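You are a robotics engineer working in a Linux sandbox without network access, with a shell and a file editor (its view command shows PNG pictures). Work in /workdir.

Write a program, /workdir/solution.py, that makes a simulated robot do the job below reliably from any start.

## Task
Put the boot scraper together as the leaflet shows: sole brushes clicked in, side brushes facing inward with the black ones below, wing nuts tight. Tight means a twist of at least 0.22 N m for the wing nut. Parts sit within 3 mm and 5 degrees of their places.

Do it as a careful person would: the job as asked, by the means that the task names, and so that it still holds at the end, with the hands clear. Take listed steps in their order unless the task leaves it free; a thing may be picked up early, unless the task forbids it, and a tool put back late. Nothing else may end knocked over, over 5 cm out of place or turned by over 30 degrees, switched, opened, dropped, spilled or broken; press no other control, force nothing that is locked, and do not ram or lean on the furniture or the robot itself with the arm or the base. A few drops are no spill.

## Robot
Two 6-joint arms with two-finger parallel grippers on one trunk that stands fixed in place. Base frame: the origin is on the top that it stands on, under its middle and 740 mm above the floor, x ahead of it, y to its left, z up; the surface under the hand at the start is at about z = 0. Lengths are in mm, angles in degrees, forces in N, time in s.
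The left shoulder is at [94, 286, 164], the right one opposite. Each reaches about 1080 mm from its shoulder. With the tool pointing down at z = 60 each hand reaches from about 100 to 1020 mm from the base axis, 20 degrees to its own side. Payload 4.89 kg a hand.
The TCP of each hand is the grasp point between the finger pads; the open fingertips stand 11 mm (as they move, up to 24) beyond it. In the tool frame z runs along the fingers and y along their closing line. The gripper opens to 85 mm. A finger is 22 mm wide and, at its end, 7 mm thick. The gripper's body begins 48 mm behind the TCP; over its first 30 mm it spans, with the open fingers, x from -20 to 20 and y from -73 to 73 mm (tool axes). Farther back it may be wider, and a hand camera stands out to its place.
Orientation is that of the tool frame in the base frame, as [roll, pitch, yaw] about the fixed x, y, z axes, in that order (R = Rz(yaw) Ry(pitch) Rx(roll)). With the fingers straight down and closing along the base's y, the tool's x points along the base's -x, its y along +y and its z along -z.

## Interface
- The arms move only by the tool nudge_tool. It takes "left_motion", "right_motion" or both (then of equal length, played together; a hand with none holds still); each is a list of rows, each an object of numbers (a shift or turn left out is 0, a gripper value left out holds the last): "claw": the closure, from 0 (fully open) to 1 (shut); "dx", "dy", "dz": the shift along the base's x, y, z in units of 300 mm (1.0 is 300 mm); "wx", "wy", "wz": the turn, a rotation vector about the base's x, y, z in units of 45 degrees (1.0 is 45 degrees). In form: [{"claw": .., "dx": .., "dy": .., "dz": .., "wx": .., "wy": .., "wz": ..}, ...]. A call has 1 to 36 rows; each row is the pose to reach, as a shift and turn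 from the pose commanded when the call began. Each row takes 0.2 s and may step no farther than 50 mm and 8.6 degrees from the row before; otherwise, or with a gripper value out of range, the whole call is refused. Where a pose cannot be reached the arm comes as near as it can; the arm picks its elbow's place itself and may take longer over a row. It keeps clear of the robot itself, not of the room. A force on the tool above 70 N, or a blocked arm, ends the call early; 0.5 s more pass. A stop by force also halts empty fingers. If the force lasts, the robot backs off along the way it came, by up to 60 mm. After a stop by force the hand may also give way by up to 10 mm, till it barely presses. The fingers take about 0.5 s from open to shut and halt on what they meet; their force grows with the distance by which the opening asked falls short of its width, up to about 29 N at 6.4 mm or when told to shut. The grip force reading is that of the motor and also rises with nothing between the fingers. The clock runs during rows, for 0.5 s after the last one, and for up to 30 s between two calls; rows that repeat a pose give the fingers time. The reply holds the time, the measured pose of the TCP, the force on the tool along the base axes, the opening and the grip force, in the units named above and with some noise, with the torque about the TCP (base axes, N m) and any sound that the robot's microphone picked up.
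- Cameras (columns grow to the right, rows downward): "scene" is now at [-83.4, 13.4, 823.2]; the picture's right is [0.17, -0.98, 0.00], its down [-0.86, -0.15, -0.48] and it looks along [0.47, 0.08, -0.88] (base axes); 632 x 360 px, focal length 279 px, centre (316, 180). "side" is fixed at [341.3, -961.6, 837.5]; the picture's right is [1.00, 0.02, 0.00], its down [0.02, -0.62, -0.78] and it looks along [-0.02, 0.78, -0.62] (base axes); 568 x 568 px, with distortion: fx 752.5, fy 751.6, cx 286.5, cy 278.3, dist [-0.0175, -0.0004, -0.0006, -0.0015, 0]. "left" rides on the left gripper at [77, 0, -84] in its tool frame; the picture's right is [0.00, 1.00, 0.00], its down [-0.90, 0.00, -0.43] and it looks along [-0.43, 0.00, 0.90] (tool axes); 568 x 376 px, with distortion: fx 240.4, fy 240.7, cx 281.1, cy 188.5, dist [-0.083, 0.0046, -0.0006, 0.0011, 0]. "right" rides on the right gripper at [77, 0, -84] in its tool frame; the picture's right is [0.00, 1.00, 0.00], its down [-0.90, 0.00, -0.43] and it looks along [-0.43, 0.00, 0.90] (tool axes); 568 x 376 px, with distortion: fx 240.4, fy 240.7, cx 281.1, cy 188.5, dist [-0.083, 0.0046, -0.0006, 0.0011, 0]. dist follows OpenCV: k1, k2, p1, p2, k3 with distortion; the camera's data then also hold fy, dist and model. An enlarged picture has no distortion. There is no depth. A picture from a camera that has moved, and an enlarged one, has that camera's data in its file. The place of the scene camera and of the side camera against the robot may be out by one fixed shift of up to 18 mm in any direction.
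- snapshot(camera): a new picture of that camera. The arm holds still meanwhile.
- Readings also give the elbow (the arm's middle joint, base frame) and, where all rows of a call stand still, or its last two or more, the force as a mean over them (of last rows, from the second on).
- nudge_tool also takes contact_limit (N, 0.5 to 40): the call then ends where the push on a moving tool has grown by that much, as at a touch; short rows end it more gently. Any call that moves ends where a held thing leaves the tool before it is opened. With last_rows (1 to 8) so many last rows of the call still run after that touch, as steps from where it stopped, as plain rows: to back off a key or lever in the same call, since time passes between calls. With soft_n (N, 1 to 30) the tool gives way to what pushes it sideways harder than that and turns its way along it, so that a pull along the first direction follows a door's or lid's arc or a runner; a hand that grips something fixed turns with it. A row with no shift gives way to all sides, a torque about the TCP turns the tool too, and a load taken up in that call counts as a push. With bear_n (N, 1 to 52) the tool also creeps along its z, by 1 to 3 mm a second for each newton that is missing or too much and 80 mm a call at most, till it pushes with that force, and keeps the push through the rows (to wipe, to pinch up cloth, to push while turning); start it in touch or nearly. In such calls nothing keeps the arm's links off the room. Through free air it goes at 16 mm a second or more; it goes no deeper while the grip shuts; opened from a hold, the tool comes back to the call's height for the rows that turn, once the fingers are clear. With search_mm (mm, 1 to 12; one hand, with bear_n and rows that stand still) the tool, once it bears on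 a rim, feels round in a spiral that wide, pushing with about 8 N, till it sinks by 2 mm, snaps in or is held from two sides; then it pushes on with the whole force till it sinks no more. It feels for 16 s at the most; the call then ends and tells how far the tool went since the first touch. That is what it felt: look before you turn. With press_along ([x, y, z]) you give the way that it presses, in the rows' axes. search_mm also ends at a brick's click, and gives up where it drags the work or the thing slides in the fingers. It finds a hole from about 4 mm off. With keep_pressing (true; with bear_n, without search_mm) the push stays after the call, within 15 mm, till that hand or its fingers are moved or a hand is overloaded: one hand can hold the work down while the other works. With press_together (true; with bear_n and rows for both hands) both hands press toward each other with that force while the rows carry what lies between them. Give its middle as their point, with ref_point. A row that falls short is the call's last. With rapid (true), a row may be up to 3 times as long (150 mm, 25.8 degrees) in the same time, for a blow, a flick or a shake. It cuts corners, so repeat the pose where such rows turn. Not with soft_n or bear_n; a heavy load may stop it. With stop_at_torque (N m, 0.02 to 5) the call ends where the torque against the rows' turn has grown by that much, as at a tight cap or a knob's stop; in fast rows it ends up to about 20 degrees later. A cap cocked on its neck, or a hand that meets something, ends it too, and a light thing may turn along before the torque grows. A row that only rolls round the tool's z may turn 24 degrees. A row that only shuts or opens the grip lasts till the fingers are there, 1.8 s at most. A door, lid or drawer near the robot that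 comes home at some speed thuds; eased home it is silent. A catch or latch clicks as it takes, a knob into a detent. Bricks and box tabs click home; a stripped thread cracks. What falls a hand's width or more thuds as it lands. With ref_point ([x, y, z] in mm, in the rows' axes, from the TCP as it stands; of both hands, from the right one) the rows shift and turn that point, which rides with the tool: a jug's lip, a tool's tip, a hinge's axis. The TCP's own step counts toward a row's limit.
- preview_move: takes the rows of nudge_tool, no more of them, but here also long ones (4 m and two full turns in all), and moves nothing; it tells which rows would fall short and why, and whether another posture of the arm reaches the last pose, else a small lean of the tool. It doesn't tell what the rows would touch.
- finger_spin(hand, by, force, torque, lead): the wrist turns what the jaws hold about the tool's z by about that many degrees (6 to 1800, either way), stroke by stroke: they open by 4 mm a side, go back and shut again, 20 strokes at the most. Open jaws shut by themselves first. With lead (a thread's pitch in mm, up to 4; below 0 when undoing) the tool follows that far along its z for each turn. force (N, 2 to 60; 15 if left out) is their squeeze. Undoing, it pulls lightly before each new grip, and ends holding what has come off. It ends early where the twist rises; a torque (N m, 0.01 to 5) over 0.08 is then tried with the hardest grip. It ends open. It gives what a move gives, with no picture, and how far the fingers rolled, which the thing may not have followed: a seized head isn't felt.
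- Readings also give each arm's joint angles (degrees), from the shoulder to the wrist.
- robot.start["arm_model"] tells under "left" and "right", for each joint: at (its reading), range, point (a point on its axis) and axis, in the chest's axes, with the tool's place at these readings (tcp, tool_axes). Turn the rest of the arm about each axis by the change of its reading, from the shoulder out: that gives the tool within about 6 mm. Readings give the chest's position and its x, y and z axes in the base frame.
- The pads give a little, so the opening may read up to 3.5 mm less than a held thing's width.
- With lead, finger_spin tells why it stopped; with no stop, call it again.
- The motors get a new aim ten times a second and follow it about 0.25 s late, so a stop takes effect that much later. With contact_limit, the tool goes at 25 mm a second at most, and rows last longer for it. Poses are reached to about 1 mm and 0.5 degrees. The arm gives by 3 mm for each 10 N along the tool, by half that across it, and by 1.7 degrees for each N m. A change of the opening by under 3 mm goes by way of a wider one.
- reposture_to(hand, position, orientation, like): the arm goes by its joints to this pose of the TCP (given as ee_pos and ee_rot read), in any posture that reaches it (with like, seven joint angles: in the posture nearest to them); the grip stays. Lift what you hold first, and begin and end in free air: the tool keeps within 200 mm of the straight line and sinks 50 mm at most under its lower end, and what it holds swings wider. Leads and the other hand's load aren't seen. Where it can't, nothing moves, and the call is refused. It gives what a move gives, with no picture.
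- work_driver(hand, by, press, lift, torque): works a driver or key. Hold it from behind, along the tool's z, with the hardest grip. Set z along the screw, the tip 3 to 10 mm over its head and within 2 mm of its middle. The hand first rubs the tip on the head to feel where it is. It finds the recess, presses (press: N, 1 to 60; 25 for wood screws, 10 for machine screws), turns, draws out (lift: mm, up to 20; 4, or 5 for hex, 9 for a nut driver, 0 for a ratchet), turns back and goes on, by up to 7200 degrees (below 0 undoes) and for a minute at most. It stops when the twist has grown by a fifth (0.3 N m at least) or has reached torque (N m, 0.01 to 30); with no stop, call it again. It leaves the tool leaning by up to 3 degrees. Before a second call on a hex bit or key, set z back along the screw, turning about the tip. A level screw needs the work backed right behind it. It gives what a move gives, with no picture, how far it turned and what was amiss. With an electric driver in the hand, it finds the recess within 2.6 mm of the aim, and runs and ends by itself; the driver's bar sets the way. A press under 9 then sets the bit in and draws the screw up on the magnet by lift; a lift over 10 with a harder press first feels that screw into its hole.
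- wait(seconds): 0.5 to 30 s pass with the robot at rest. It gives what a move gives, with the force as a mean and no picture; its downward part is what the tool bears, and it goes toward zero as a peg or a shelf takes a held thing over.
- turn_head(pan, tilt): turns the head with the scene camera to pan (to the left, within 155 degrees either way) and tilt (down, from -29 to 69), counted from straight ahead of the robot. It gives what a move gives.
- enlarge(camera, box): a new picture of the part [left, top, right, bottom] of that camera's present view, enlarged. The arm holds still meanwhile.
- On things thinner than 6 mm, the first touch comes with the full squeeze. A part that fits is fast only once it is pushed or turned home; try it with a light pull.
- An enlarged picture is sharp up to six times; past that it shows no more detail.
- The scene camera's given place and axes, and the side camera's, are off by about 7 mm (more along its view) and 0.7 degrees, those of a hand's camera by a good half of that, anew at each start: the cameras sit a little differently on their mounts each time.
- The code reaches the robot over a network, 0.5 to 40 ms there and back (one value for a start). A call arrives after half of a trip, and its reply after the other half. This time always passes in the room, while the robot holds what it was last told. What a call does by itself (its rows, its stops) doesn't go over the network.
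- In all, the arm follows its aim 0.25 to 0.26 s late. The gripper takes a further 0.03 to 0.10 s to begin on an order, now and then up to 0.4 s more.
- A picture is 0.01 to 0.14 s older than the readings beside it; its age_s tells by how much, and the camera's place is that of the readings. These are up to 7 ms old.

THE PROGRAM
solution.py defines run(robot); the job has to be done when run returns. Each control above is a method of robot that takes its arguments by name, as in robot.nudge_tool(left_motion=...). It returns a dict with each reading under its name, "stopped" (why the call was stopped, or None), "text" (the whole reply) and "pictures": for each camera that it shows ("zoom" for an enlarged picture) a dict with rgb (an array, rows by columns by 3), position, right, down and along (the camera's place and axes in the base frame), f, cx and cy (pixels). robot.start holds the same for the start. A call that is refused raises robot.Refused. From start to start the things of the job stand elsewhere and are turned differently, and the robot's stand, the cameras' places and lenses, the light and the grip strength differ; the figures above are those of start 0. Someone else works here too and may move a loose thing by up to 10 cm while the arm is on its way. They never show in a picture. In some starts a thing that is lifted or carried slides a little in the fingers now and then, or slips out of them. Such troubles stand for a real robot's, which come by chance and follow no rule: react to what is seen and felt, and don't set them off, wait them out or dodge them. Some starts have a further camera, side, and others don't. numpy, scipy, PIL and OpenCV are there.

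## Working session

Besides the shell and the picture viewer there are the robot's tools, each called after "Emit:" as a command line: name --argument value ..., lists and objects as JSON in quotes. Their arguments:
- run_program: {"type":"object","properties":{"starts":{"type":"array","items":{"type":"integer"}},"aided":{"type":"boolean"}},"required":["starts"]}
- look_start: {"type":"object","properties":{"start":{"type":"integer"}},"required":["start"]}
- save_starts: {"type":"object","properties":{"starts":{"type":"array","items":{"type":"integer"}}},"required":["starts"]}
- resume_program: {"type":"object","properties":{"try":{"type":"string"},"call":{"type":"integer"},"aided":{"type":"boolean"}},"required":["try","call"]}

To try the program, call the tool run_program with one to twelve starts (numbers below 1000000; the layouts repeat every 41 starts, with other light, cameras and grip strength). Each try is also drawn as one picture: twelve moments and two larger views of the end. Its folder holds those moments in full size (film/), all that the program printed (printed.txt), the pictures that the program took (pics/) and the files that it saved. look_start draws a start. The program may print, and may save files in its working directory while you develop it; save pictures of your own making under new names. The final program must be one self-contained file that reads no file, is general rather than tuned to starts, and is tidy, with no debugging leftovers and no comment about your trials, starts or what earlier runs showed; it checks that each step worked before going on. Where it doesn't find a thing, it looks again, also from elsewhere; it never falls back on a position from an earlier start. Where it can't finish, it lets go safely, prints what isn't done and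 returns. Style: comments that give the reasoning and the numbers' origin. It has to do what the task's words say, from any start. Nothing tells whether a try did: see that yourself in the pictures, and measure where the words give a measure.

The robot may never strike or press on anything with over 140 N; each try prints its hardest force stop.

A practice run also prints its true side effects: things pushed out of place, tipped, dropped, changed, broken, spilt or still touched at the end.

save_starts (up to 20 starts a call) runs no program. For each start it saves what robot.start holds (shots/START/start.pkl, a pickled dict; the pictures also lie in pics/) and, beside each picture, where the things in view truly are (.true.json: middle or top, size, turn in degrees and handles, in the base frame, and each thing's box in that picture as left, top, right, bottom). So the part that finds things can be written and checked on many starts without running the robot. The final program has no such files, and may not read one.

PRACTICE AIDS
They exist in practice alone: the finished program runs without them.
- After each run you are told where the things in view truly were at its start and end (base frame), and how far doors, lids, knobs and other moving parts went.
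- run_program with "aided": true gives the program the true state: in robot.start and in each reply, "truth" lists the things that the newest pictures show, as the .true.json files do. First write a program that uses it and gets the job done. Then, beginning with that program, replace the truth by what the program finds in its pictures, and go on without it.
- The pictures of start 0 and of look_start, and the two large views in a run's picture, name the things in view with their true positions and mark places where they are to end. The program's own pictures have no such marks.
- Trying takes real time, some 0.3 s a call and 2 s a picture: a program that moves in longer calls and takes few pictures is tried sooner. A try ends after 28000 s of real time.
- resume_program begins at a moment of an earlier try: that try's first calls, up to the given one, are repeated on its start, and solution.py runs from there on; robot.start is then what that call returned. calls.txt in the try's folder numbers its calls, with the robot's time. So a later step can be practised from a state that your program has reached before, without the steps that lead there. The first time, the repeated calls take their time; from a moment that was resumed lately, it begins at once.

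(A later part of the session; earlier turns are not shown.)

Emit:
run_program --starts '[1,2,3,5,7,8,9,10,11,12]' --aided true

```text
start 1: the program ran to its end; ended at 1461 s after 999 calls; force stops 0; side effects: none; picture: runs/019_start1/film.png
truly, at the start (base frame, mm): scraper base middle [279.0, 276.0, 50.0], turned -95.0 degrees; scraper bar middle [475.0, 301.0, 21.0], turned -64.0 degrees; stiff side brush middle [328.0, 457.0, 13.0], turned -85.0 degrees; soft side brush middle [327.0, 545.0, 13.0], turned -83.0 degrees; stiff side brush middle [265.0, 24.0, 13.0], turned 89.0 degrees; soft side brush middle [316.0, 104.0, 13.0], turned 90.0 degrees; spacer sleeve middle [497.0, 422.0, 14.0], turned -148.0 degrees; spacer sleeve middle [346.0, 667.0, 14.0], turned 152.0 degrees; spacer sleeve middle [517.0, -100.0, 14.0], turned -175.0 degrees; spacer sleeve middle [460.0, 70.0, 14.0], turned -38.0 degrees; sole brush middle [302.0, -57.0, 18.0], turned -86.0 degrees; wing nut middle [474.0, 471.0, 10.0], turned -33.0 degrees; wing nut middle [498.0, 552.0, 10.0], turned 26.0 degrees; wing nut middle [405.0, 6.0, 10.0], turned -101.0 degrees; wing nut middle [419.0, -54.0, 10.0], turned 145.0 degrees; leaflet middle [629.0, 280.0, 133.0], turned -90.0 degrees
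truly, at the end (base frame, mm): scraper base middle [284.0, 236.0, 50.0], turned -96.0 degrees; scraper bar middle [203.0, 245.0, 34.0], turned -96.0 degrees; stiff side brush middle [307.0, 316.0, 54.0], turned -96.0 degrees; soft side brush middle [307.0, 316.0, 80.0], turned -96.0 degrees; stiff side brush middle [290.0, 153.0, 54.0], turned 84.0 degrees; soft side brush middle [289.0, 152.0, 80.0], turned 84.0 degrees; spacer sleeve middle [259.0, 335.0, 27.0], turned -148.0 degrees; spacer sleeve middle [338.0, 135.0, 27.0], turned 137.0 degrees; spacer sleeve middle [358.0, 323.0, 27.0], turned -176.0 degrees; spacer sleeve middle [238.0, 145.0, 27.0], turned -39.0 degrees; sole brush middle [301.0, 203.0, 31.0], turned 84.0 degrees; sole brush middle [307.0, 264.0, 31.0], turned -96.0 degrees; wing nut middle [358.0, 323.0, 103.0], turned 116.0 degrees; wing nut middle [238.0, 145.0, 103.0], turned -148.0 degrees; wing nut middle [338.0, 134.0, 103.0], turned 49.0 degrees; wing nut middle [258.0, 334.0, 103.0], turned 10.0 degrees
The boot scraper is put together.

start 2: the program crashed; ended at 941 s after 538 calls; force stops 0; side effects: bs nut2 is still touched; picture: runs/019_start2/film.png
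truly, at the start (base frame, mm): scraper base middle [316.0, 83.0, 50.0], turned -89.0 degrees; scraper bar middle [484.0, 16.0, 21.0], turned -93.0 degrees; stiff side brush middle [362.0, 257.0, 13.0], turned -84.0 degrees; soft side brush middle [419.0, 384.0, 13.0], turned 83.0 degrees; stiff side brush middle [336.0, -169.0, 13.0], turned 90.0 degrees; soft side brush middle [325.0, -98.0, 13.0], turned 90.0 degrees; spacer sleeve middle [615.0, 374.0, 14.0], turned 40.0 degrees; spacer sleeve middle [611.0, 451.0, 14.0], turned 27.0 degrees; spacer sleeve middle [581.0, -172.0, 14.0], turned 74.0 degrees; spacer sleeve middle [462.0, -98.0, 14.0], turned -1.0 degrees; sole brush middle [248.0, 438.0, 18.0], turned -41.0 degrees; sole brush middle [364.0, -263.0, 18.0], turned -79.0 degrees; wing nut middle [467.0, 156.0, 10.0], turned 128.0 degrees; wing nut middle [341.0, 487.0, 10.0], turned -101.0 degrees; wing nut middle [547.0, -285.0, 10.0], turned -6.0 degrees; wing nut middle [500.0, -237.0, 10.0], turned -44.0 degrees
truly, at the end (base frame, mm): scraper base middle [316.0, 83.0, 50.0], turned -89.0 degrees; scraper bar middle [235.0, 82.0, 34.0], turned -89.0 degrees; stiff side brush middle [330.0, 1.0, 54.0], turned 90.0 degrees; soft side brush middle [329.0, 164.0, 80.0], turned -89.0 degrees; stiff side brush middle [329.0, 164.0, 54.0], turned -89.0 degrees; soft side brush middle [331.0, 2.0, 80.0], turned 91.0 degrees; spacer sleeve middle [380.0, 179.0, 27.0], turned 82.0 degrees; spacer sleeve middle [381.0, -12.0, 27.0], turned 64.0 degrees; spacer sleeve middle [282.0, -12.0, 27.0], turned 68.0 degrees; spacer sleeve middle [280.0, 178.0, 27.0], turned -4.0 degrees; sole brush middle [336.0, 114.0, 31.0], turned -89.0 degrees; sole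 brush middle [337.0, 52.0, 31.0], turned -89.0 degrees; wing nut middle [467.0, 156.0, 10.0], turned 128.0 degrees; wing nut middle [341.0, 487.0, 10.0], turned -101.0 degrees; wing nut middle [281.0, -13.0, 109.0], turned 178.0 degrees; wing nut middle [500.0, -237.0, 10.0], turned -44.0 degrees
the black side brush has slid in the fingers; trying again
the black side brush has slid in the fingers; trying again
Traceback (most recent call last):
  File "solution.py", line 1761, in run
    try: _run(Spy(robot))
         ~~~~^^^^^^^^^^^^
  File "solution.py", line 1674, in run
    assemble(hands)
    ~~~~~~~~^^^^^^^
  File "solution.py", line 1660, in assemble
    advance(hands, empty)
    ~~~~~~~^^^^^^^^^^^^^^
  File "solution.py", line 1729, in new
    try: r=old(*a,**k)
           ~~~^^^^^^^^
  File "solution.py", line 1619, in advance
    fit(grip.hand, place, yaw)
    ~~~^^^^^^^^^^^^^^^^^^^^^^^
  File "solution.py", line 1729, in new
    try: r=old(*a,**k)
           ~~~^^^^^^^^
  File "solution.py", line 1599, in fit
    tighten(hand, first)
    ~~~~~~~^^^^^^^^^^^^^
  File "solution.py", line 1729, in new
    try: r=old(*a,**k)
           ~~~^^^^^^^^
  File "solution.py", line 1570, in tighten
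    hand.follow([turned(22.5 * i) for i in range(1, 9)], stop_at_torque=0.2)
    ~~~~~~~~~~~^^^^^^^^^^^^^^^^^^^^^^^^^^^^^^^^^^^^^^^^^^^^^^^^^^^^^^^^^^^^^
  File "solution.py", line 400, in follow
    self.read(self.robot.nudge_tool(**{self.side + "_motion": rows}, **options))
              ~~~~~~~~~~~~~~~~~~~~~^^^^^^^^^^^^^^^^^^^^^^^^^^^^^^^^^^^^^^^^^^^^
  File "solution.py", line 1694, in f
    r=getattr(s.r,n)(**k); G['n']+=1; G['t']=r.get('time_s',G['t'])
Refused: row 1 steps farther than a row can; nothing moved

start 3: the program ran to its end; ended at 515 s after 328 calls; force stops 0; side effects: bs floor1 is still touched; picture: runs/019_start3/film.png
truly, at the start (base frame, mm): scraper base middle [309.0, 378.0, 50.0], turned -88.0 degrees; scraper bar middle [463.0, 461.0, 21.0], turned -72.0 degrees; stiff side brush middle [275.0, 558.0, 13.0], turned -92.0 degrees; soft side brush middle [364.0, 650.0, 13.0], turned -101.0 degrees; stiff side brush middle [383.0, 103.0, 13.0], turned -91.0 degrees; soft side brush middle [228.0, 185.0, 13.0], turned 85.0 degrees; spacer sleeve middle [255.0, 781.0, 14.0], turned 41.0 degrees; spacer sleeve middle [232.0, 717.0, 14.0], turned 131.0 degrees; spacer sleeve middle [361.0, 163.0, 14.0], turned 44.0 degrees; spacer sleeve middle [506.0, 94.0, 14.0], turned -9.0 degrees; sole brush middle [423.0, 776.0, 18.0], turned -68.0 degrees; sole brush middle [347.0, 29.0, 18.0], turned -101.0 degrees; wing nut middle [494.0, 581.0, 10.0], turned -108.0 degrees; wing nut middle [123.0, 612.0, 10.0], turned -24.0 degrees; wing nut middle [400.0, 214.0, 10.0], turned 106.0 degrees; wing nut middle [634.0, 100.0, 10.0], turned -83.0 degrees
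truly, at the end (base frame, mm): scraper base middle [324.0, 405.0, 50.0], turned -87.0 degrees; scraper bar middle [463.0, 461.0, 21.0], turned -72.0 degrees; stiff side brush middle [171.0, 75.0, 13.0], turned 90.0 degrees; soft side brush middle [364.0, 650.0, 13.0], turned -101.0 degrees; stiff side brush middle [383.0, 103.0, 13.0], turned -91.0 degrees; soft side brush middle [228.0, 185.0, 13.0], turned 85.0 degrees; spacer sleeve middle [255.0, 781.0, 14.0], turned 41.0 degrees; spacer sleeve middle [232.0, 717.0, 14.0], turned 131.0 degrees; spacer sleeve middle [361.0, 163.0, 14.0], turned 44.0 degrees; spacer sleeve middle [506.0, 94.0, 14.0], turned -9.0 degrees; sole brush middle [346.0, 375.0, 31.0], turned -87.0 degrees; sole brush middle [645.0, -41.0, 149.0], turned -180.0 degrees; wing nut middle [494.0, 581.0, 10.0], turned -108.0 degrees; wing nut middle [123.0, 612.0, 10.0], turned -24.0 degrees; wing nut middle [400.0, 214.0, 10.0], turned 106.0 degrees; wing nut middle [634.0, 100.0, 10.0], turned -83.0 degrees
the hand met something; trying again
there is no room to put the sole brush down; trying again
there is no room to put the sole brush down; trying again
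there is no room to put the sole brush down; trying again
there is no room to put the sole brush down; trying again
there is no room to put the sole brush down; trying again
there is no room to put the sole brush down; trying again

start 5: the program crashed; ended at 1245 s after 783 calls; force stops 0; side effects: bs nut1 is still touched; picture: runs/019_start5/film.png
truly, at the start (base frame, mm): scraper base middle [354.0, 284.0, 50.0], turned -90.0 degrees; scraper bar middle [570.0, 591.0, 21.0], turned -7.0 degrees; stiff side brush middle [349.0, 454.0, 13.0], turned -86.0 degrees; soft side brush middle [387.0, 543.0, 13.0], turned -84.0 degrees; stiff side brush middle [233.0, 14.0, 13.0], turned -101.0 degrees; soft side brush middle [334.0, 107.0, 13.0], turned 95.0 degrees; spacer sleeve middle [355.0, 664.0, 14.0], turned 173.0 degrees; spacer sleeve middle [221.0, 694.0, 14.0], turned 126.0 degrees; spacer sleeve middle [497.0, 329.0, 14.0], turned 2.0 degrees; spacer sleeve middle [430.0, -38.0, 14.0], turned -84.0 degrees; sole brush middle [208.0, 559.0, 18.0], turned -96.0 degrees; sole brush middle [290.0, -81.0, 18.0], turned -87.0 degrees; wing nut middle [493.0, 261.0, 10.0], turned -177.0 degrees; wing nut middle [570.0, 658.0, 10.0], turned 24.0 degrees; wing nut middle [486.0, 32.0, 10.0], turned 147.0 degrees; wing nut middle [553.0, 0.0, 10.0], turned -112.0 degrees
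truly, at the end (base frame, mm): scraper base middle [352.0, 285.0, 50.0], turned -89.0 degrees; scraper bar middle [271.0, 284.0, 34.0], turned -89.0 degrees; stiff side brush middle [367.0, 203.0, 54.0], turned 91.0 degrees; soft side brush middle [365.0, 368.0, 80.0], turned -89.0 degrees; stiff side brush middle [366.0, 367.0, 54.0], turned -89.0 degrees; soft side brush middle [367.0, 203.0, 80.0], turned 91.0 degrees; spacer sleeve middle [417.0, 190.0, 27.0], turned 171.0 degrees; spacer sleeve middle [315.0, 379.0, 27.0], turned 32.0 degrees; spacer sleeve middle [317.0, 190.0, 27.0], turned 4.0 degrees; spacer sleeve middle [416.0, 381.0, 27.0], turned -78.0 degrees; sole brush middle [372.0, 254.0, 31.0], turned 91.0 degrees; sole brush middle [372.0, 316.0, 31.0], turned -89.0 degrees; wing nut middle [317.0, 190.0, 103.0], turned 3.0 degrees; wing nut middle [315.0, 380.0, 109.0], turned 95.0 degrees; wing nut middle [417.0, 191.0, 103.0], turned -2.0 degrees; wing nut middle [415.0, 381.0, 103.0], turned 45.0 degrees
the studs are not where they were; trying again
Traceback (most recent call last):
  File "solution.py", line 1761, in run
    try: _run(Spy(robot))
         ~~~~^^^^^^^^^^^^
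  File "solution.py", line 1674, in run
    assemble(hands)
    ~~~~~~~~^^^^^^^
  File "solution.py", line 1660, in assemble
    advance(hands, empty)
    ~~~~~~~^^^^^^^^^^^^^^
  File "solution.py", line 1729, in new
    try: r=old(*a,**k)
           ~~~^^^^^^^^
  File "solution.py", line 1619, in advance
    fit(grip.hand, place, yaw)
    ~~~^^^^^^^^^^^^^^^^^^^^^^^
  File "solution.py", line 1729, in new
    try: r=old(*a,**k)
           ~~~^^^^^^^^
  File "solution.py", line 1599, in fit
    tighten(hand, first)
    ~~~~~~~^^^^^^^^^^^^^
  File "solution.py", line 1729, in new
    try: r=old(*a,**k)
           ~~~^^^^^^^^
  File "solution.py", line 1570, in tighten
    hand.follow([turned(22.5 * i) for i in range(1, 9)], stop_at_torque=0.2)
    ~~~~~~~~~~~^^^^^^^^^^^^^^^^^^^^^^^^^^^^^^^^^^^^^^^^^^^^^^^^^^^^^^^^^^^^^
  File "solution.py", line 400, in follow
    self.read(self.robot.nudge_tool(**{self.side + "_motion": rows}, **options))
              ~~~~~~~~~~~~~~~~~~~~~^^^^^^^^^^^^^^^^^^^^^^^^^^^^^^^^^^^^^^^^^^^^
  File "solution.py", line 1694, in f
    r=getattr(s.r,n)(**k); G['n']+=1; G['t']=r.get('time_s',G['t'])
Refused: row 1 steps farther than a row can; nothing moved

start 7: the program ran to its end; ended at 1332 s after 888 calls; force stops 0; side effects: none; picture: runs/019_start7/film.png
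truly, at the start (base frame, mm): scraper base middle [242.0, 85.0, 50.0], turned -15.0 degrees; scraper bar middle [452.0, 87.0, 21.0], turned 74.0 degrees; stiff side brush middle [300.0, 262.0, 13.0], turned -93.0 degrees; soft side brush middle [302.0, 344.0, 13.0], turned -95.0 degrees; stiff side brush middle [326.0, -195.0, 13.0], turned 93.0 degrees; soft side brush middle [282.0, -115.0, 13.0], turned 91.0 degrees; spacer sleeve middle [414.0, 276.0, 14.0], turned -134.0 degrees; spacer sleeve middle [493.0, 305.0, 14.0], turned 57.0 degrees; spacer sleeve middle [498.0, -38.0, 14.0], turned -19.0 degrees; spacer sleeve middle [667.0, -200.0, 14.0], turned 138.0 degrees; sole brush middle [312.0, 411.0, 18.0], turned -90.0 degrees; sole brush middle [249.0, -290.0, 18.0], turned -91.0 degrees; wing nut middle [395.0, 489.0, 10.0], turned 104.0 degrees; wing nut middle [584.0, 397.0, 10.0], turned 147.0 degrees; wing nut middle [538.0, -177.0, 10.0], turned -22.0 degrees; wing nut middle [484.0, -281.0, 10.0], turned -41.0 degrees
truly, at the end (base frame, mm): scraper base middle [256.0, 75.0, 50.0], turned -15.0 degrees; scraper bar middle [235.0, -4.0, 34.0], turned -15.0 degrees; stiff side brush middle [181.0, 110.0, 54.0], turned -15.0 degrees; soft side brush middle [180.0, 110.0, 80.0], turned -15.0 degrees; stiff side brush middle [338.0, 68.0, 54.0], turned 165.0 degrees; soft side brush middle [339.0, 67.0, 80.0], turned 165.0 degrees; spacer sleeve middle [338.0, 16.0, 27.0], turned -133.0 degrees; spacer sleeve middle [364.0, 113.0, 27.0], turned 68.0 degrees; spacer sleeve middle [155.0, 65.0, 27.0], turned -27.0 degrees; spacer sleeve middle [181.0, 161.0, 27.0], turned -156.0 degrees; sole brush middle [291.0, 86.0, 31.0], turned -15.0 degrees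; sole brush middle [231.0, 102.0, 31.0], turned -15.0 degrees; wing nut middle [180.0, 161.0, 103.0], turned -23.0 degrees; wing nut middle [155.0, 65.0, 103.0], turned -75.0 degrees; wing nut middle [364.0, 112.0, 103.0], turned 140.0 degrees; wing nut middle [338.0, 16.0, 103.0], turned -168.0 degrees
The boot scraper is put together.

start 8: the program ran to its end; ended at 1434 s after 910 calls; force stops 0; side effects: none; picture: runs/019_start8/film.png
truly, at the start (base frame, mm): scraper base middle [304.0, 86.0, 50.0], turned 7.0 degrees; scraper bar middle [476.0, 65.0, 21.0], turned -79.0 degrees; stiff side brush middle [265.0, 250.0, 13.0], turned -83.0 degrees; soft side brush middle [294.0, 359.0, 13.0], turned -67.0 degrees; stiff side brush middle [353.0, -172.0, 13.0], turned 88.0 degrees; soft side brush middle [295.0, -88.0, 13.0], turned 98.0 degrees; spacer sleeve middle [487.0, 162.0, 14.0], turned 73.0 degrees; spacer sleeve middle [451.0, 423.0, 14.0], turned 174.0 degrees; spacer sleeve middle [479.0, -68.0, 14.0], turned -152.0 degrees; spacer sleeve middle [586.0, -233.0, 14.0], turned -38.0 degrees; sole brush middle [407.0, 505.0, 18.0], turned 80.0 degrees; sole brush middle [220.0, -283.0, 18.0], turned -79.0 degrees; wing nut middle [538.0, 457.0, 10.0], turned 5.0 degrees; wing nut middle [499.0, 356.0, 10.0], turned -133.0 degrees; wing nut middle [348.0, -269.0, 10.0], turned -127.0 degrees; wing nut middle [629.0, -212.0, 10.0], turned -97.0 degrees
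truly, at the end (base frame, mm): scraper base middle [303.0, 85.0, 50.0], turned 7.0 degrees; scraper bar middle [312.0, 5.0, 34.0], turned 7.0 degrees; stiff side brush middle [383.0, 110.0, 54.0], turned -172.0 degrees; soft side brush middle [220.0, 89.0, 80.0], turned 7.0 degrees; stiff side brush middle [220.0, 88.0, 54.0], turned 7.0 degrees; soft side brush middle [383.0, 109.0, 80.0], turned -173.0 degrees; spacer sleeve middle [390.0, 160.0, 27.0], turned 91.0 degrees; spacer sleeve middle [201.0, 138.0, 27.0], turned -40.0 degrees; spacer sleeve middle [213.0, 38.0, 27.0], turned -29.0 degrees; sole brush middle [331.0, 109.0, 31.0], turned 7.0 degrees; sole brush middle [270.0, 102.0, 31.0], turned 7.0 degrees; wing nut middle [201.0, 137.0, 103.0], turned 160.0 degrees; wing nut middle [390.0, 161.0, 103.0], turned 20.0 degrees; wing nut middle [402.0, 61.0, 103.0], turned 68.0 degrees; wing nut middle [213.0, 38.0, 103.0], turned -24.0 degrees
the hand met something; trying again
the hand met something; trying again
The boot scraper is put together.

start 9: the program ran to its end; ended at 104 s after 81 calls; force stops 0; side effects: bs floor0 is still touched; picture: runs/019_start9/film.png
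truly, at the start (base frame, mm): scraper base middle [260.0, 125.0, 50.0], turned -89.0 degrees; scraper bar middle [388.0, 175.0, 21.0], turned -92.0 degrees; stiff side brush middle [269.0, 333.0, 13.0], turned -86.0 degrees; soft side brush middle [280.0, 457.0, 13.0], turned -119.0 degrees; stiff side brush middle [286.0, -128.0, 13.0], turned 92.0 degrees; soft side brush middle [242.0, -49.0, 13.0], turned 96.0 degrees; spacer sleeve middle [448.0, 154.0, 14.0], turned -115.0 degrees; spacer sleeve middle [443.0, 98.0, 14.0], turned -65.0 degrees; spacer sleeve middle [562.0, -198.0, 14.0], turned -161.0 degrees; spacer sleeve middle [543.0, -152.0, 14.0], turned -104.0 degrees; sole brush middle [549.0, 467.0, 18.0], turned -63.0 degrees; sole brush middle [298.0, -235.0, 18.0], turned -90.0 degrees; wing nut middle [396.0, 492.0, 10.0], turned 130.0 degrees; wing nut middle [393.0, 312.0, 10.0], turned 72.0 degrees; wing nut middle [441.0, 46.0, 10.0], turned -80.0 degrees; wing nut middle [361.0, -63.0, 10.0], turned -127.0 degrees
truly, at the end (base frame, mm): scraper base middle [260.0, 125.0, 50.0], turned -89.0 degrees; scraper bar middle [388.0, 175.0, 21.0], turned -92.0 degrees; stiff side brush middle [269.0, 333.0, 13.0], turned -86.0 degrees; soft side brush middle [280.0, 457.0, 13.0], turned -119.0 degrees; stiff side brush middle [286.0, -128.0, 13.0], turned 92.0 degrees; soft side brush middle [242.0, -49.0, 13.0], turned 96.0 degrees; spacer sleeve middle [448.0, 154.0, 14.0], turned -115.0 degrees; spacer sleeve middle [443.0, 98.0, 14.0], turned -65.0 degrees; spacer sleeve middle [562.0, -198.0, 14.0], turned -161.0 degrees; spacer sleeve middle [543.0, -152.0, 14.0], turned -104.0 degrees; sole brush middle [551.0, 468.0, 144.0], turned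 -63.0 degrees; sole brush middle [298.0, -235.0, 18.0], turned -90.0 degrees; wing nut middle [396.0, 492.0, 10.0], turned 130.0 degrees; wing nut middle [393.0, 312.0, 10.0], turned 72.0 degrees; wing nut middle [441.0, 46.0, 10.0], turned -80.0 degrees; wing nut middle [361.0, -63.0, 10.0], turned -127.0 degrees
no clear way for the left arm; trying again
no clear way for the left arm; trying again
no clear way for the left arm; trying again
no clear way for the left arm; trying again
no clear way for the left arm; trying again
no clear way for the left arm; trying again
no clear way for the left arm; trying again

start 10: the program ran to its end; ended at 1239 s after 799 calls; force stops 0; side effects: none; picture: runs/019_start10/film.png
truly, at the start (base frame, mm): scraper base middle [317.0, 87.0, 50.0], turned -89.0 degrees; scraper bar middle [453.0, 111.0, 21.0], turned -90.0 degrees; stiff side brush middle [310.0, 262.0, 13.0], turned -87.0 degrees; soft side brush middle [242.0, 371.0, 13.0], turned -76.0 degrees; stiff side brush middle [308.0, -171.0, 13.0], turned 90.0 degrees; soft side brush middle [312.0, -91.0, 13.0], turned 90.0 degrees; spacer sleeve middle [455.0, 268.0, 14.0], turned 124.0 degrees; spacer sleeve middle [626.0, 339.0, 14.0], turned -7.0 degrees; spacer sleeve middle [433.0, -224.0, 14.0], turned -126.0 degrees; spacer sleeve middle [445.0, -103.0, 14.0], turned -142.0 degrees; sole brush middle [320.0, 465.0, 18.0], turned -91.0 degrees; sole brush middle [270.0, -249.0, 18.0], turned -106.0 degrees; wing nut middle [374.0, 351.0, 10.0], turned 24.0 degrees; wing nut middle [427.0, 335.0, 10.0], turned -104.0 degrees; wing nut middle [551.0, -255.0, 10.0], turned 169.0 degrees; wing nut middle [462.0, -52.0,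 10.0], turned 59.0 degrees
truly, at the end (base frame, mm): scraper base middle [317.0, 87.0, 50.0], turned -89.0 degrees; scraper bar middle [236.0, 86.0, 34.0], turned -89.0 degrees; stiff side brush middle [331.0, 168.0, 54.0], turned -90.0 degrees; soft side brush middle [330.0, 169.0, 80.0], turned -90.0 degrees; stiff side brush middle [333.0, 5.0, 54.0], turned 90.0 degrees; soft side brush middle [332.0, 5.0, 80.0], turned 91.0 degrees; spacer sleeve middle [381.0, 182.0, 27.0], turned 114.0 degrees; spacer sleeve middle [382.0, -8.0, 27.0], turned -7.0 degrees; spacer sleeve middle [281.0, -8.0, 27.0], turned -128.0 degrees; spacer sleeve middle [280.0, 181.0, 27.0], turned -147.0 degrees; sole brush middle [337.0, 118.0, 31.0], turned 91.0 degrees; sole brush middle [337.0, 56.0, 31.0], turned -89.0 degrees; wing nut middle [280.0, 181.0, 103.0], turned -179.0 degrees; wing nut middle [282.0, -9.0, 103.0], turned 57.0 degrees; wing nut middle [382.0, -8.0, 103.0], turned 64.0 degrees; wing nut middle [380.0, 182.0, 103.0], turned 150.0 degrees
the fingers did not close on the sleeve; trying again
The boot scraper is put together.

start 11: the program ran to its end; ended at 670 s after 373 calls; force stops 0; side effects: bs side00 is still touched; picture: runs/019_start11/film.png
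truly, at the start (base frame, mm): scraper base middle [275.0, 130.0, 50.0], turned -90.0 degrees; scraper bar middle [438.0, 198.0, 21.0], turned -82.0 degrees; stiff side brush middle [222.0, 313.0, 13.0], turned -93.0 degrees; soft side brush middle [275.0, 391.0, 13.0], turned -90.0 degrees; stiff side brush middle [288.0, -141.0, 13.0], turned 90.0 degrees; soft side brush middle [274.0, -55.0, 13.0], turned -90.0 degrees; spacer sleeve middle [398.0, 478.0, 14.0], turned 140.0 degrees; spacer sleeve middle [571.0, 384.0, 14.0], turned 16.0 degrees; spacer sleeve middle [436.0, 91.0, 14.0], turned -104.0 degrees; spacer sleeve middle [429.0, -34.0, 14.0], turned 132.0 degrees; sole brush middle [265.0, 503.0, 18.0], turned -42.0 degrees; sole brush middle [239.0, -227.0, 18.0], turned -97.0 degrees; wing nut middle [414.0, 300.0, 10.0], turned -61.0 degrees; wing nut middle [507.0, 514.0, 10.0], turned 83.0 degrees; wing nut middle [447.0, -110.0, 10.0], turned 72.0 degrees; wing nut middle [357.0, -278.0, 10.0], turned 78.0 degrees
truly, at the end (base frame, mm): scraper base middle [275.0, 130.0, 50.0], turned -90.0 degrees; scraper bar middle [193.0, 131.0, 34.0], turned -90.0 degrees; stiff side brush middle [541.0, -292.0, 155.0], turned 90.0 degrees; soft side brush middle [275.0, 391.0, 13.0], turned -90.0 degrees; stiff side brush middle [289.0, 49.0, 54.0], turned 90.0 degrees; soft side brush middle [274.0, -55.0, 13.0], turned -90.0 degrees; spacer sleeve middle [339.0, 36.0, 27.0], turned 144.0 degrees; spacer sleeve middle [238.0, 225.0, 27.0], turned -79.0 degrees; spacer sleeve middle [238.0, 36.0, 27.0], turned -113.0 degrees; spacer sleeve middle [339.0, 226.0, 27.0], turned 131.0 degrees; sole brush middle [295.0, 161.0, 31.0], turned -90.0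 degrees; sole brush middle [295.0, 99.0, 31.0], turned -91.0 degrees; wing nut middle [414.0, 300.0, 10.0], turned -61.0 degrees; wing nut middle [507.0, 514.0, 10.0], turned 83.0 degrees; wing nut middle [447.0, -110.0, 10.0], turned 72.0 degrees; wing nut middle [357.0, -278.0, 10.0], turned 78.0 degrees
the scraper bar has slid in the fingers; trying again
the black side brush has slipped out of the fingers; trying again
there is no room to put the black side brush down; trying again
there is no room to put the black side brush down; trying again
there is no room to put the black side brush down; trying again
there is no room to put the black side brush down; trying again
there is no room to put the black side brush down; trying again

start 12: the program ran to its end; ended at 526 s after 323 calls; force stops 0; side effects: bs bar is still touched; picture: runs/019_start12/film.png
truly, at the start (base frame, mm): scraper base middle [302.0, 278.0, 50.0], turned -91.0 degrees; scraper bar middle [477.0, 243.0, 21.0], turned 103.0 degrees; stiff side brush middle [317.0, 472.0, 13.0], turned -89.0 degrees; soft side brush middle [323.0, 544.0, 13.0], turned -90.0 degrees; stiff side brush middle [322.0, 16.0, 13.0], turned 87.0 degrees; soft side brush middle [276.0, 101.0, 13.0], turned 92.0 degrees; spacer sleeve middle [386.0, 677.0, 14.0], turned -46.0 degrees; spacer sleeve middle [607.0, 527.0, 14.0], turned -129.0 degrees; spacer sleeve middle [433.0, 120.0, 14.0], turned -176.0 degrees; spacer sleeve middle [519.0, -5.0, 14.0], turned 133.0 degrees; sole brush middle [366.0, 616.0, 18.0], turned -101.0 degrees; sole brush middle [312.0, -86.0, 18.0], turned -94.0 degrees; wing nut middle [253.0, 696.0, 10.0], turned -96.0 degrees; wing nut middle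 [521.0, 622.0, 10.0], turned 8.0 degrees; wing nut middle [615.0, 8.0, 10.0], turned -172.0 degrees; wing nut middle [449.0, -61.0, 10.0], turned 81.0 degrees
truly, at the end (base frame, mm): scraper base middle [312.0, 295.0, 50.0], turned -90.0 degrees; scraper bar middle [229.0, 296.0, 94.0], turned 90.0 degrees; stiff side brush middle [317.0, 472.0, 13.0], turned -89.0 degrees; soft side brush middle [323.0, 544.0, 13.0], turned -90.0 degrees; stiff side brush middle [322.0, 16.0, 13.0], turned 87.0 degrees; soft side brush middle [276.0, 101.0, 13.0], turned 92.0 degrees; spacer sleeve middle [386.0, 677.0, 14.0], turned -46.0 degrees; spacer sleeve middle [607.0, 527.0, 14.0], turned -129.0 degrees; spacer sleeve middle [433.0, 120.0, 14.0], turned -176.0 degrees; spacer sleeve middle [519.0, -5.0, 14.0], turned 133.0 degrees; sole brush middle [332.0, 264.0, 31.0], turned -90.0 degrees; sole brush middle [332.0, 326.0, 31.0], turned -90.0 degrees; wing nut middle [253.0, 696.0, 10.0], turned -96.0 degrees; wing nut middle [521.0, 622.0, 10.0], turned 8.0 degrees; wing nut middle [615.0, 8.0, 10.0], turned -172.0 degrees; wing nut middle [449.0, -61.0, 10.0], turned 81.0 degrees
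the hand met something; trying again
the hand met something; trying again
the hand met something; trying again
the hand met something; trying again
the hand met something; trying again
the hand met something; trying again
the hand met something; trying again
```

```bash
cd /workdir/runs; c(){ cut -c1-${1:-190}; }; echo == 2; grep -B6 -A0 "Traceback" 019_start2/all.txt | c 230; echo == 5;  grep -B5 "Traceback" 019_start5/all.txt | c 230; echo == 3; grep -v "   ! \['heard: snap" 019_start3/log.txt | sed -n '3,50p' | c
```

```text
== 2
   532 936.5 l r1 {'contact_limit': 7.0} [282.1, -11.6, 126.1] [-180.0, -0.4, -179.2] F [0.1, 0.2, 0.3] M [-0.03, 0.0, 0.02] w 50.1  
   533 937.3 l r1  [280.3, -12.8, 126.3] [-180.0, -0.4, -179.2] F [0.2, -0.1, -0.7] M [0.04, 0.0, 0.01] w 50.1  
   534 938.0 l r1  [281.3, -12.8, 126.1] [180.0, 0.1, -179.7] F [-0.9, -0.2, 0.0] M [0.02, -0.02, 0.0] w 50.1  
   535 938.7 l r1  [281.3, -12.8, 126.1] [180.0, 0.1, -179.7] F [0.4, -0.9, -0.4] M [-0.04, 0.0, 0.01] w 50.1  
   536 939.5 l r1  [280.3, -12.7, 125.9] [-180.0, 0.1, -179.2] F [0.5, -0.4, -0.2] M [-0.01, -0.02, 0.0] w 50.1  
   537 940.6 l r1  [280.3, -12.5, 126.1] [179.9, 0.1, -179.2] F [0.7, 1.5, 1.1] M [0.05, 0.0, -0.01] w 16.7  
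 537   941 Traceback (most recent call last):
== 5
   778 1241.8 l r1  [316.1, 378.8, 125.9] [179.8, 0.0, -88.9] F [-0.1, 0.6, -1.1] M [-0.02, 0.01, -0.02] w 50.1  
   779 1242.5 l r1  [314.9, 379.6, 125.6] [-179.9, 0.1, -89.2] F [-0.8, 1.2, 0.0] M [-0.04, 0.0, 0.01] w 50.1  
   780 1243.3 l r1  [315.4, 378.1, 125.2] [-179.9, 0.1, -89.2] F [0.4, 1.0, 0.4] M [0.03, 0.05, -0.02] w 50.1  
   781 1244.0 l r1  [315.4, 378.2, 125.2] [-179.9, 0.1, -89.2] F [-0.2, 0.7, -0.4] M [-0.01, 0.01, -0.04] w 50.1  
   782 1245.2 l r1  [315.3, 378.6, 125.2] [-180.0, 0.1, -89.2] F [-1.7, 0.0, 1.0] M [-0.01, 0.07, -0.03] w 16.5  
 782  1245 Traceback (most recent call last):
== 3
  72    65 PULL [308.6 377.9]
  72    65 PICK left black side brush [274.9 553.6] local [ 0.  -3.2 31.1 15.   0.   0. ] open 71 cost 32.20
  75    87   inspect [0.8 4.9] 0.38 true-est [0.8 0.5] dz 0.0 yaw -0.2 tilt 0
  85   118 PUT [169.9  81. ]
  85   118   pulled [308.6 377.9]
  85   118 PULL [308.6 377.9]
  89   122   base [0.  0.5] -0.00 true-est [ 0.4 -0.4] dz -0.2 yaw -0.3 tilt 0
 100   137   base [ 0.3 -0.5] 0.31 true-est [ 0.8 -0.3] dz -0.2 yaw 0.3 tilt 0
 100   137   pulled [310.2 381.3]
 100   137 PULL [310.2 381.3]
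 105   142   base [-0.  0.] -0.02 true-est [ 0.8 -0.3] dz -0.2 yaw 0.4 tilt 0
 120   160   base [0.2 0.4] 0.20 true-est [ 0.4 -0.5] dz -0.2 yaw 0.2 tilt 0
 120   160   pulled [311.6 384.5]
 120   160 PULL [311.6 384.5]
 124   165   base [-0.1  0. ] 0.01 true-est [ 0.4 -0.6] dz -0.2 yaw 0.2 tilt 0
 139   183   base [-0.1 -0.2] 0.02 true-est [0.3 0. ] dz -0.2 yaw 0.1 tilt 0
 139   183   pulled [313.7 388. ]
 139   183 PULL [313.7 388. ]
 144   187   base [0.  0.2] 0.10 true-est [ 0.3 -0.1] dz -0.2 yaw 0.0 tilt 0
 161   206   base [-0.2  0.2] -0.06 true-est [1.1 0.1] dz -0.2 yaw 0.1 tilt 0
 161   206   pulled [314.9 390.9]
 161   206 PULL [314.9 390.9]
 165   210   base [0.4 0.1] 0.12 true-est [0.7 0. ] dz -0.2 yaw -0.0 tilt 0
 182   230   base [-0.6  0.4] -0.13 true-est [ 0.9 -0.1] dz -0.2 yaw 0.1 tilt 0
 182   230   pulled [318.1 396.1]
 182   230 PULL [318.1 396.1]
 186   233   base [-0.  0.] 0.01 true-est [ 0.9 -0.1] dz -0.2 yaw 0.1 tilt 0
 199   250   base [-0.1  0.5] 0.07 true-est [ 1.  -0.6] dz -0.2 yaw 0.0 tilt 0
 199   250   pulled [320.  399.6]
 199   250 PULL [320.  399.6]
 203   253   base [0. 0.] 0.01 true-est [ 1.  -0.6] dz -0.2 yaw 0.0 tilt 0
 217   270   base [ 0.3 -0.3] 0.07 true-est [ 1.1 -0.3] dz -0.2 yaw -0.1 tilt 0
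 217   270   pulled [321.9 402.3]
 217   270 PULL [321.9 402.3]
 222   274   base [-0.2 -0.2] -0.08 true-est [ 1.3 -0.1] dz -0.2 yaw 0.0 tilt 0
 236   290   base [-0.3  1.6] 0.06 true-est [ 0.8 -0.1] dz -0.2 yaw -0.0 tilt 0
 236   290   pulled [323.2 405.1]
 236   290 PICK left sole brush [425.1 772.8] local [ 0.  0. 28.  0.  0.  0.] open 52 cost 31.89
 239   300   inspect [-2.8  3.3] 0.38 true-est [ 0.5 -0.4] dz 0.0 yaw -0.0 tilt 0
 255   315   in hand [ 0.78  0.42 -0.38  0.35] w 36.20 true-est [0.9 0.1] dz 0.0 yaw -0.1 tilt 0
 261   321   base [0.6 0. ] 0.14 true-est [ 0.2 -0.1] dz -0.2 yaw -0.2 tilt 0
 264   328   in hand [-0.56  0.11 -0.07  0.45] w 36.20 true-est [-0.2 -0.6] dz -0.2 yaw -0.3 tilt 1
 273   339   click True -0.15
 275   344 FITTED sole brush (31, 21)
 275   344 PICK left sole brush [347.1  33.2] local [  0.   0.  28.  -0.   0. 180.] open 43 cost 39.58
 278   352   inspect [ 0.7 -4. ] -0.94 true-est [-0.7 -0.4] dz 0.0 yaw 0.9 tilt 0
 288   363   in hand [ 0.78 -0.08  0.07  0.37] w 36.10 true-est [-0.7 -0.1] dz 0.0 yaw 0.7 tilt 1
 294   370   base [-0.4 -0.1] -0.03 true-est [ 0.5 -0. ] dz -0.2 yaw -0.1 tilt 0
```

```bash
cd /workdir/runs; c(){ cut -c1-${1:-190}; }; echo == 9; head -12 019_start9/log.txt | c; echo == 11; tail -n +52 019_start11/log.txt | head -24 | c; echo == 12; grep -n "PULL\|pulled\|PICK\|TROUBLE\|FITTED" 019_start12/log.txt | head -16| c; grep -B7 -m1 "TROUBLE" 019_start12/all.txt | c 250
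```

```text
== 9
  72    67 calibrate True [258.5 124.9] 270.77 -0.00 true-est [1.5 0.1] dz 0.0 yaw 0.2 tilt 0
  72    67 survey [688. 588.] 9 [] 15
  72    67 PICK left sole brush [550.3 469. ] local [ -6.1   0.   28.7  -0.  -24.    0. ] open 52 cost 24.00
  75    93   inspect [-0.1 -1.7] 0.51 true-est [-1.2  0.3] dz 0.0 yaw -0.1 tilt 0
  81   104 TROUBLE in put_down : no clear way for the left arm
  81   104 TROUBLE in put_down : no clear way for the left arm
  81   104 TROUBLE in put_down : no clear way for the left arm
  81   104 TROUBLE in put_down : no clear way for the left arm
  81   104 TROUBLE in put_down : no clear way for the left arm
  81   104 TROUBLE in put_down : no clear way for the left arm
  81   104 TROUBLE in put_down : no clear way for the left arm
  81   104 ENOUGH
== 11
 250   410   in hand [0.29 0.33 0.   0.59] w 18.10 true-est [0.5 0.3] dz 0.0 yaw 0.0 tilt 1
 256   417   base [0.  0.3] 0.03 true-est [ 1.3 -0.8] dz -0.5 yaw 0.1 tilt 0
 258   421   in hand [-0.04  0.08  0.    0.58] w 18.10 true-est [ 0.5 -0.3] dz 0.4 yaw 0.0 tilt 0
 265   434   thread True 55.20 calls 5
 267   439 FITTED sleeve (np.float64(95.0), np.float64(65.0))
 267   439 PICK left sleeve [568.8 385.2] local [  1.7   2.9  28.7 -10.4   6.   60. ] open 36 cost 33.89
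 271   449   inspect [ 2.  -1.1] 0.00 true-est [-0.  -0.2] dz 0.0 yaw 0.0 tilt 0
 283   480 PUT [120.  108.1]
 283   480 PICK right sleeve [120.  108.1] local [  0.    0.   28.3   0.   -0.  210. ] open 36 cost 0.00
 288   493   inspect [-0.3  0.3] 0.00 true-est [-0.6 -0. ] dz 0.0 yaw 0.0 tilt 0
 295   501   in hand [0.3  0.02 0.   0.6 ] w 16.80 true-est [-0.6  0.2] dz 0.0 yaw 0.0 tilt 0
 299   506   base [-0.5 -0.6] -0.17 true-est [ 1.8 -0.2] dz -0.5 yaw 0.2 tilt 0
 302   510   in hand [-0.64 -0.11  0.    0.58] w 16.80 true-est [-0.6 -0.1] dz -0.4 yaw 0.0 tilt 0
 308   522   thread True 54.10 calls 4
 310   526 FITTED sleeve (np.float64(-95.0), np.float64(-35.0))
 310   526 PICK right black side brush [ 288.4 -137.8] local [ 0.   0.  31.5  0.   0.   0. ] open 66 cost 0.00
 313   534   inspect [-0.8 -3. ] 0.23 true-est [ 0.5 -0.2] dz 0.0 yaw -0.2 tilt 0
 317   541   in hand [-0.14 -0.11  0.09  0.87] w 52.60 true-est [0.5 0.1] dz 0.0 yaw -0.1 tilt 1
 318   545    ! [] stopped in row 14 (right hand): the held thing left the tool; the commanded pose is now the measured one
 318   545 TROUBLE in pick_up : the black side brush has slipped out of the fingers
 319   546 search black side brush [ 287.8 -141. ]
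 322   547   known [(219, 309, 0.77), (290, -147, 0.6)]
 322   547 PICK right black side brush [ 290.2 -147.5] local [ 0.   0.  31.5  0.   0.   0. ] open 66 cost 0.00
 325   555   inspect [ 0.5 -2.2] -0.33 true-est [ 0.2 -0.4] dz 0.0 yaw -0.0 tilt 0
== 12
3:  74    69 PULL [301.4 279.4]
6:  91   107   pulled [306.6 287. ]
7:  91   107 PULL [306.6 287. ]
10: 110   130   pulled [312.  295.7]
11: 110   130 PICK left sole brush [365.3 618.6] local [  0.   0.  28.  -0.   0. 180.] open 43 cost 19.75
18: 138   175 FITTED sole brush (31, 21)
19: 138   175 PICK left sole brush [312.  -79.1] local [  0.   0.  28.  -0.   0. 180.] open 52 cost 23.10
26: 166   223 FITTED sole brush (-31, 21)
27: 166   223 PICK right scraper bar [477.8 242.2] local [ 0.   0.  41.9  0.   0.   0. ] open 30 cost 0.00
31: 183   254 TROUBLE in line_up : the hand met something
33: 189   273 PICK right scraper bar [470.  307.4] local [ 0.   0.  41.9  0.   0.   0. ] open 30 cost 0.00
37: 203   298 TROUBLE in line_up : the hand met something
39: 209   318 PICK right scraper bar [469.5 305.6] local [ 0.   0.  41.9  0.   0.   0. ] open 30 cost 0.00
43: 224   342 TROUBLE in line_up : the hand met something
45: 230   361 PICK right scraper bar [471.5 306.5] local [ 0.   0.  41.9  0.   0.   0. ] open 30 cost 0.00
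49: 249   388 TROUBLE in line_up : the hand met something
   175 241.9 r r1  [476.7, 243.9, 42.4] [-179.7, 0.2, -76.3] F [-1.8, 0.5, -0.4] M [0.02, -0.02, 0.01] w 30.4  
   176 242.8 r r1  [476.6, 243.9, 42.2] [-179.8, 0.1, -76.4] F [-0.1, 0.5, 1.1] M [-0.01, 0.01, -0.06] w 12.0  
 177   243   in hand [-0.2   0.24 -0.16  0.53] w 12.00 true-est [-0.8 -0.2] dz 0.0 yaw -0.6 tilt 0
   178 246.3 r r14  [476.4, 245.0, 179.5] [-179.8, 0.1, -76.4] F [-0.2, 0.2, -1.0] M [0.01, -0.03, 0.0] w 12.0  
   179 250.1 r r14  [228.5, 297.2, 181.0] [-179.8, 0.1, -90.1] F [0.6, -0.3, -1.4] M [-0.02, 0.01, 0.01] w 12.0  
 182   250   base [-0.7 -0.1] -0.05 true-est [ 1.1 -1.1] dz -0.2 yaw 0.1 tilt 0
   183 253.9 r r14 {'contact_limit': 7.0} [227.9, 296.1, 118.3] [-179.8, 0.0, -90.1] F [0.1, -0.2, -1.5] M [0.01, -0.02, -0.04] w 12.0  
 183   254 TROUBLE in line_up : the hand met something
```

```bash
cd /workdir/runs; c(){ cut -c1-${1:-190}; }; echo == 3; grep -A14 " 294   370" 019_start3/all.txt | c 330; echo; awk '$1>=92 && $1<=98' 019_start3/all.txt | c 400;  echo == 11; tail -n +76 019_start11/log.txt | head -14 | c; tail -12 019_start11/all.txt | head -3| c 250; grep -h "^ *18[23]" 019_start12/calls.txt | c 600
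```

```text
== 3
 294   370   base [-0.4 -0.1] -0.03 true-est [ 0.5 -0. ] dz -0.2 yaw -0.1 tilt 0
   295 371.1 l r1  [343.4, 436.4, 176.7] [-180.0, 0.2, -177.0] F [0.5, 0.1, -1.4] M [0.01, 0.06, -0.02] w 32.0  
   296 376.7 l r17 {'contact_limit': 7.0} [343.2, 437.9, 64.2] [-180.0, 0.2, -177.0] F [-0.4, -0.4, -0.1] M [-0.02, -0.01, 0.0] w 32.0 stopped in row 15 (left hand): the force on the tool changed by as much as was asked; the commanded pose now l 
 296   377 TROUBLE in line_up : the hand met something
   297 379.8 l r13  [342.5, 436.4, 179.9] [-180.0, 0.1, -177.0] F [0.0, 0.9, -0.8] M [-0.02, 0.02, 0.0] w 32.0  
   298 382.1 l r7  [245.4, 605.7, 179.8] [180.0, 0.2, 135.4] F [0.3, -0.8, -1.8] M [-0.02, 0.0, 0.01] w 32.0  
   299 388.4 l r18 {'contact_limit': 4} [244.3, 605.7, 47.2] [-180.0, 0.2, 135.5] F [0.7, 1.0, 0.1] M [-0.07, -0.01, -0.05] w 32.0 stopped in row 17 (left hand): the force on the tool changed by as much as was asked; the commanded pose now l 
   300 391.5 l r13  [245.1, 604.5, 180.6] [179.9, 0.1, 134.9] F [0.2, 0.0, -1.6] M [-0.01, -0.03, -0.01] w 32.0  
   301 395.2 l r10  [471.5, 257.7, 180.2] [180.0, -0.3, 89.8] F [-0.4, 0.2, -0.4] M [-0.02, 0.01, -0.01] w 32.0  
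   302 401.5 l r18 {'contact_limit': 4} [470.9, 257.4, 47.5] [180.0, -0.3, 89.8] F [0.3, 0.5, -0.4] M [-0.05, 0.01, -0.01] w 32.0 stopped in row 17 (left hand): the force on the tool changed by as much as was asked; the commanded pose now l 
   303 405.4 l r13  [470.6, 256.4, 179.8] [-180.0, -0.4, 89.8] F [0.1, 0.1, -0.6] M [0.01, 0.02, -0.05] w 32.0  
   304 409.1 l r10  [493.5, 703.7, 181.4] [180.0, 0.1, 134.9] F [0.8, 0.2, 0.0] M [0.0, -0.01, 0.0] w 32.0  
   305 415.5 l r18 {'contact_limit': 4} [494.2, 704.0, 46.7] [180.0, 0.1, 134.9] F [0.2, -0.6, -0.1] M [-0.02, -0.05, 0.01] w 32.0 stopped in row 17 (left hand): the force on the tool changed by as much as was asked; the commanded pose now l 
   306 419.3 l r13  [494.5, 705.2, 180.5] [180.0, 0.1, 134.9] F [0.1, -0.3, -0.6] M [-0.03, 0.0, 0.01] w 32.0  
 306   419 TROUBLE in put_down : there is no room to put the sole brush down

   92 130.1 l r10 {'contact_limit': 7.0} [370.2, 476.1, 77.2] [-179.8, 0.1, 149.9] F [0.1, 0.5, -0.1] M [0.01, 0.0, 0.01] w 30.1  
   93 131.0 l r1  [369.7, 475.7, 77.3] [-179.7, 0.1, 149.9] F [-1.8, -1.6, 1.1] M [-0.02, 0.02, 0.03] w 7.7  
   94 132.4 l r10 {'contact_limit': 40} [371.0, 479.1, 76.9] [-179.8, 0.0, 149.9] F [2.7, 5.8, 0.9] M [0.22, -0.09, 0.0] w 7.7 stopped in row 4 (left hand): the force on the tool changed by as much as was asked; the commanded pose now li 
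   95 133.7 l r1  [371.0, 479.1, 76.9] [-179.8, 0.0, 149.9] F [-0.2, 0.0, -0.4] M [0.0, 0.01, 0.0] w 30.5  
   96 136.6 l r12  [370.3, 476.6, 180.1] [-179.8, 0.0, 149.9] F [0.4, -0.8, 0.2] M [0.01, 0.02, -0.01] w 30.5  
== 11
 329   561   in hand [-0.06  0.25  0.09  0.88] w 52.50 true-est [ 0.2 -0.3] dz -0.0 yaw 0.1 tilt 0
 335   567   base [0.4 0.2] 0.17 true-est [ 1.3 -0.4] dz -0.5 yaw 0.1 tilt 0
 338   571   in hand [0.11 0.08 0.02 0.86] w 52.50 true-est [-0.2 -0.1] dz 0.2 yaw 0.2 tilt 0
 345   588   slide True -0.78 calls 6 xy [0.3 0.4]
 347   592 FITTED black side brush (81.5, 15)
 347   592 PICK right black side brush [219.4 309.1] local [-15.    0.   31.5   0.    0.    0. ] open 66 cost 28.03
 351   603   inspect [2.2 3.9] 0.80 true-est [-0.3 -0.1] dz 0.0 yaw 0.5 tilt 0
 356   610   in hand [ 0.22  0.06 -0.07  0.86] w 52.80 true-est [-0.3  0.1] dz 0.0 yaw 0.4 tilt 0
 367   649 TROUBLE in put_down : there is no room to put the black side brush down
 373   670 TROUBLE in put_down : there is no room to put the black side brush down
 373   670 TROUBLE in put_down : there is no room to put the black side brush down
 373   670 TROUBLE in put_down : there is no room to put the black side brush down
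 373   670 TROUBLE in put_down : there is no room to put the black side brush down
 373   670 ENOUGH
   368 652.0 r r12  [455.3, -191.4, 181.6] [-179.9, 0.2, -180.0] F [0.4, 0.5, -0.1] M [-0.03, 0.0, -0.02] w 52.8  
   369 657.2 r r18 {'contact_limit': 4} [456.2, -192.0, 74.5] [-179.9, 0.2, -179.8] F [-0.5, 0.3, -0.4] M [-0.03, 0.01, 0.01] w 52.8 stopped in row 13 (right hand): the force on the tool changed by as much as was asked; the commanded pose now  
   370 660.2 r r12  [454.9, -191.9, 180.0] [-179.9, 0.2, -179.8] F [0.3, 0.1, -0.2] M [0.03, -0.01, 0.01] w 52.8  
182 250.5 s enlarge
183 253.9 s nudge_tool
```

```bash
cd /workdir/runs; ls 019_start12/film; python3 - <<'E'
import cv2,glob
a=[cv2.imread(sorted(glob.glob(f'/workdir/runs/019_start{s}/film/*'))[i]) for s,i in((12,-1),(12,-2),(3,-1),(3,-2))]
print([x.shape for x in a]); import numpy as np
a=[cv2.resize(x,(632,400)) for x in a]
cv2.imwrite('/workdir/v/a.png',np.vstack([np.hstack(a[:2]),np.hstack(a[2:])]))
E
```

```text
00_0s.png
01_22s.png
02_46s.png
03_91s.png
04_117s.png
05_147s.png
06_175s.png
07_220s.png
08_281s.png
09_352s.png
10_441s.png
11_526s.png
[(400, 640, 3), (400, 640, 3), (400, 640, 3), (400, 640, 3)]
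```

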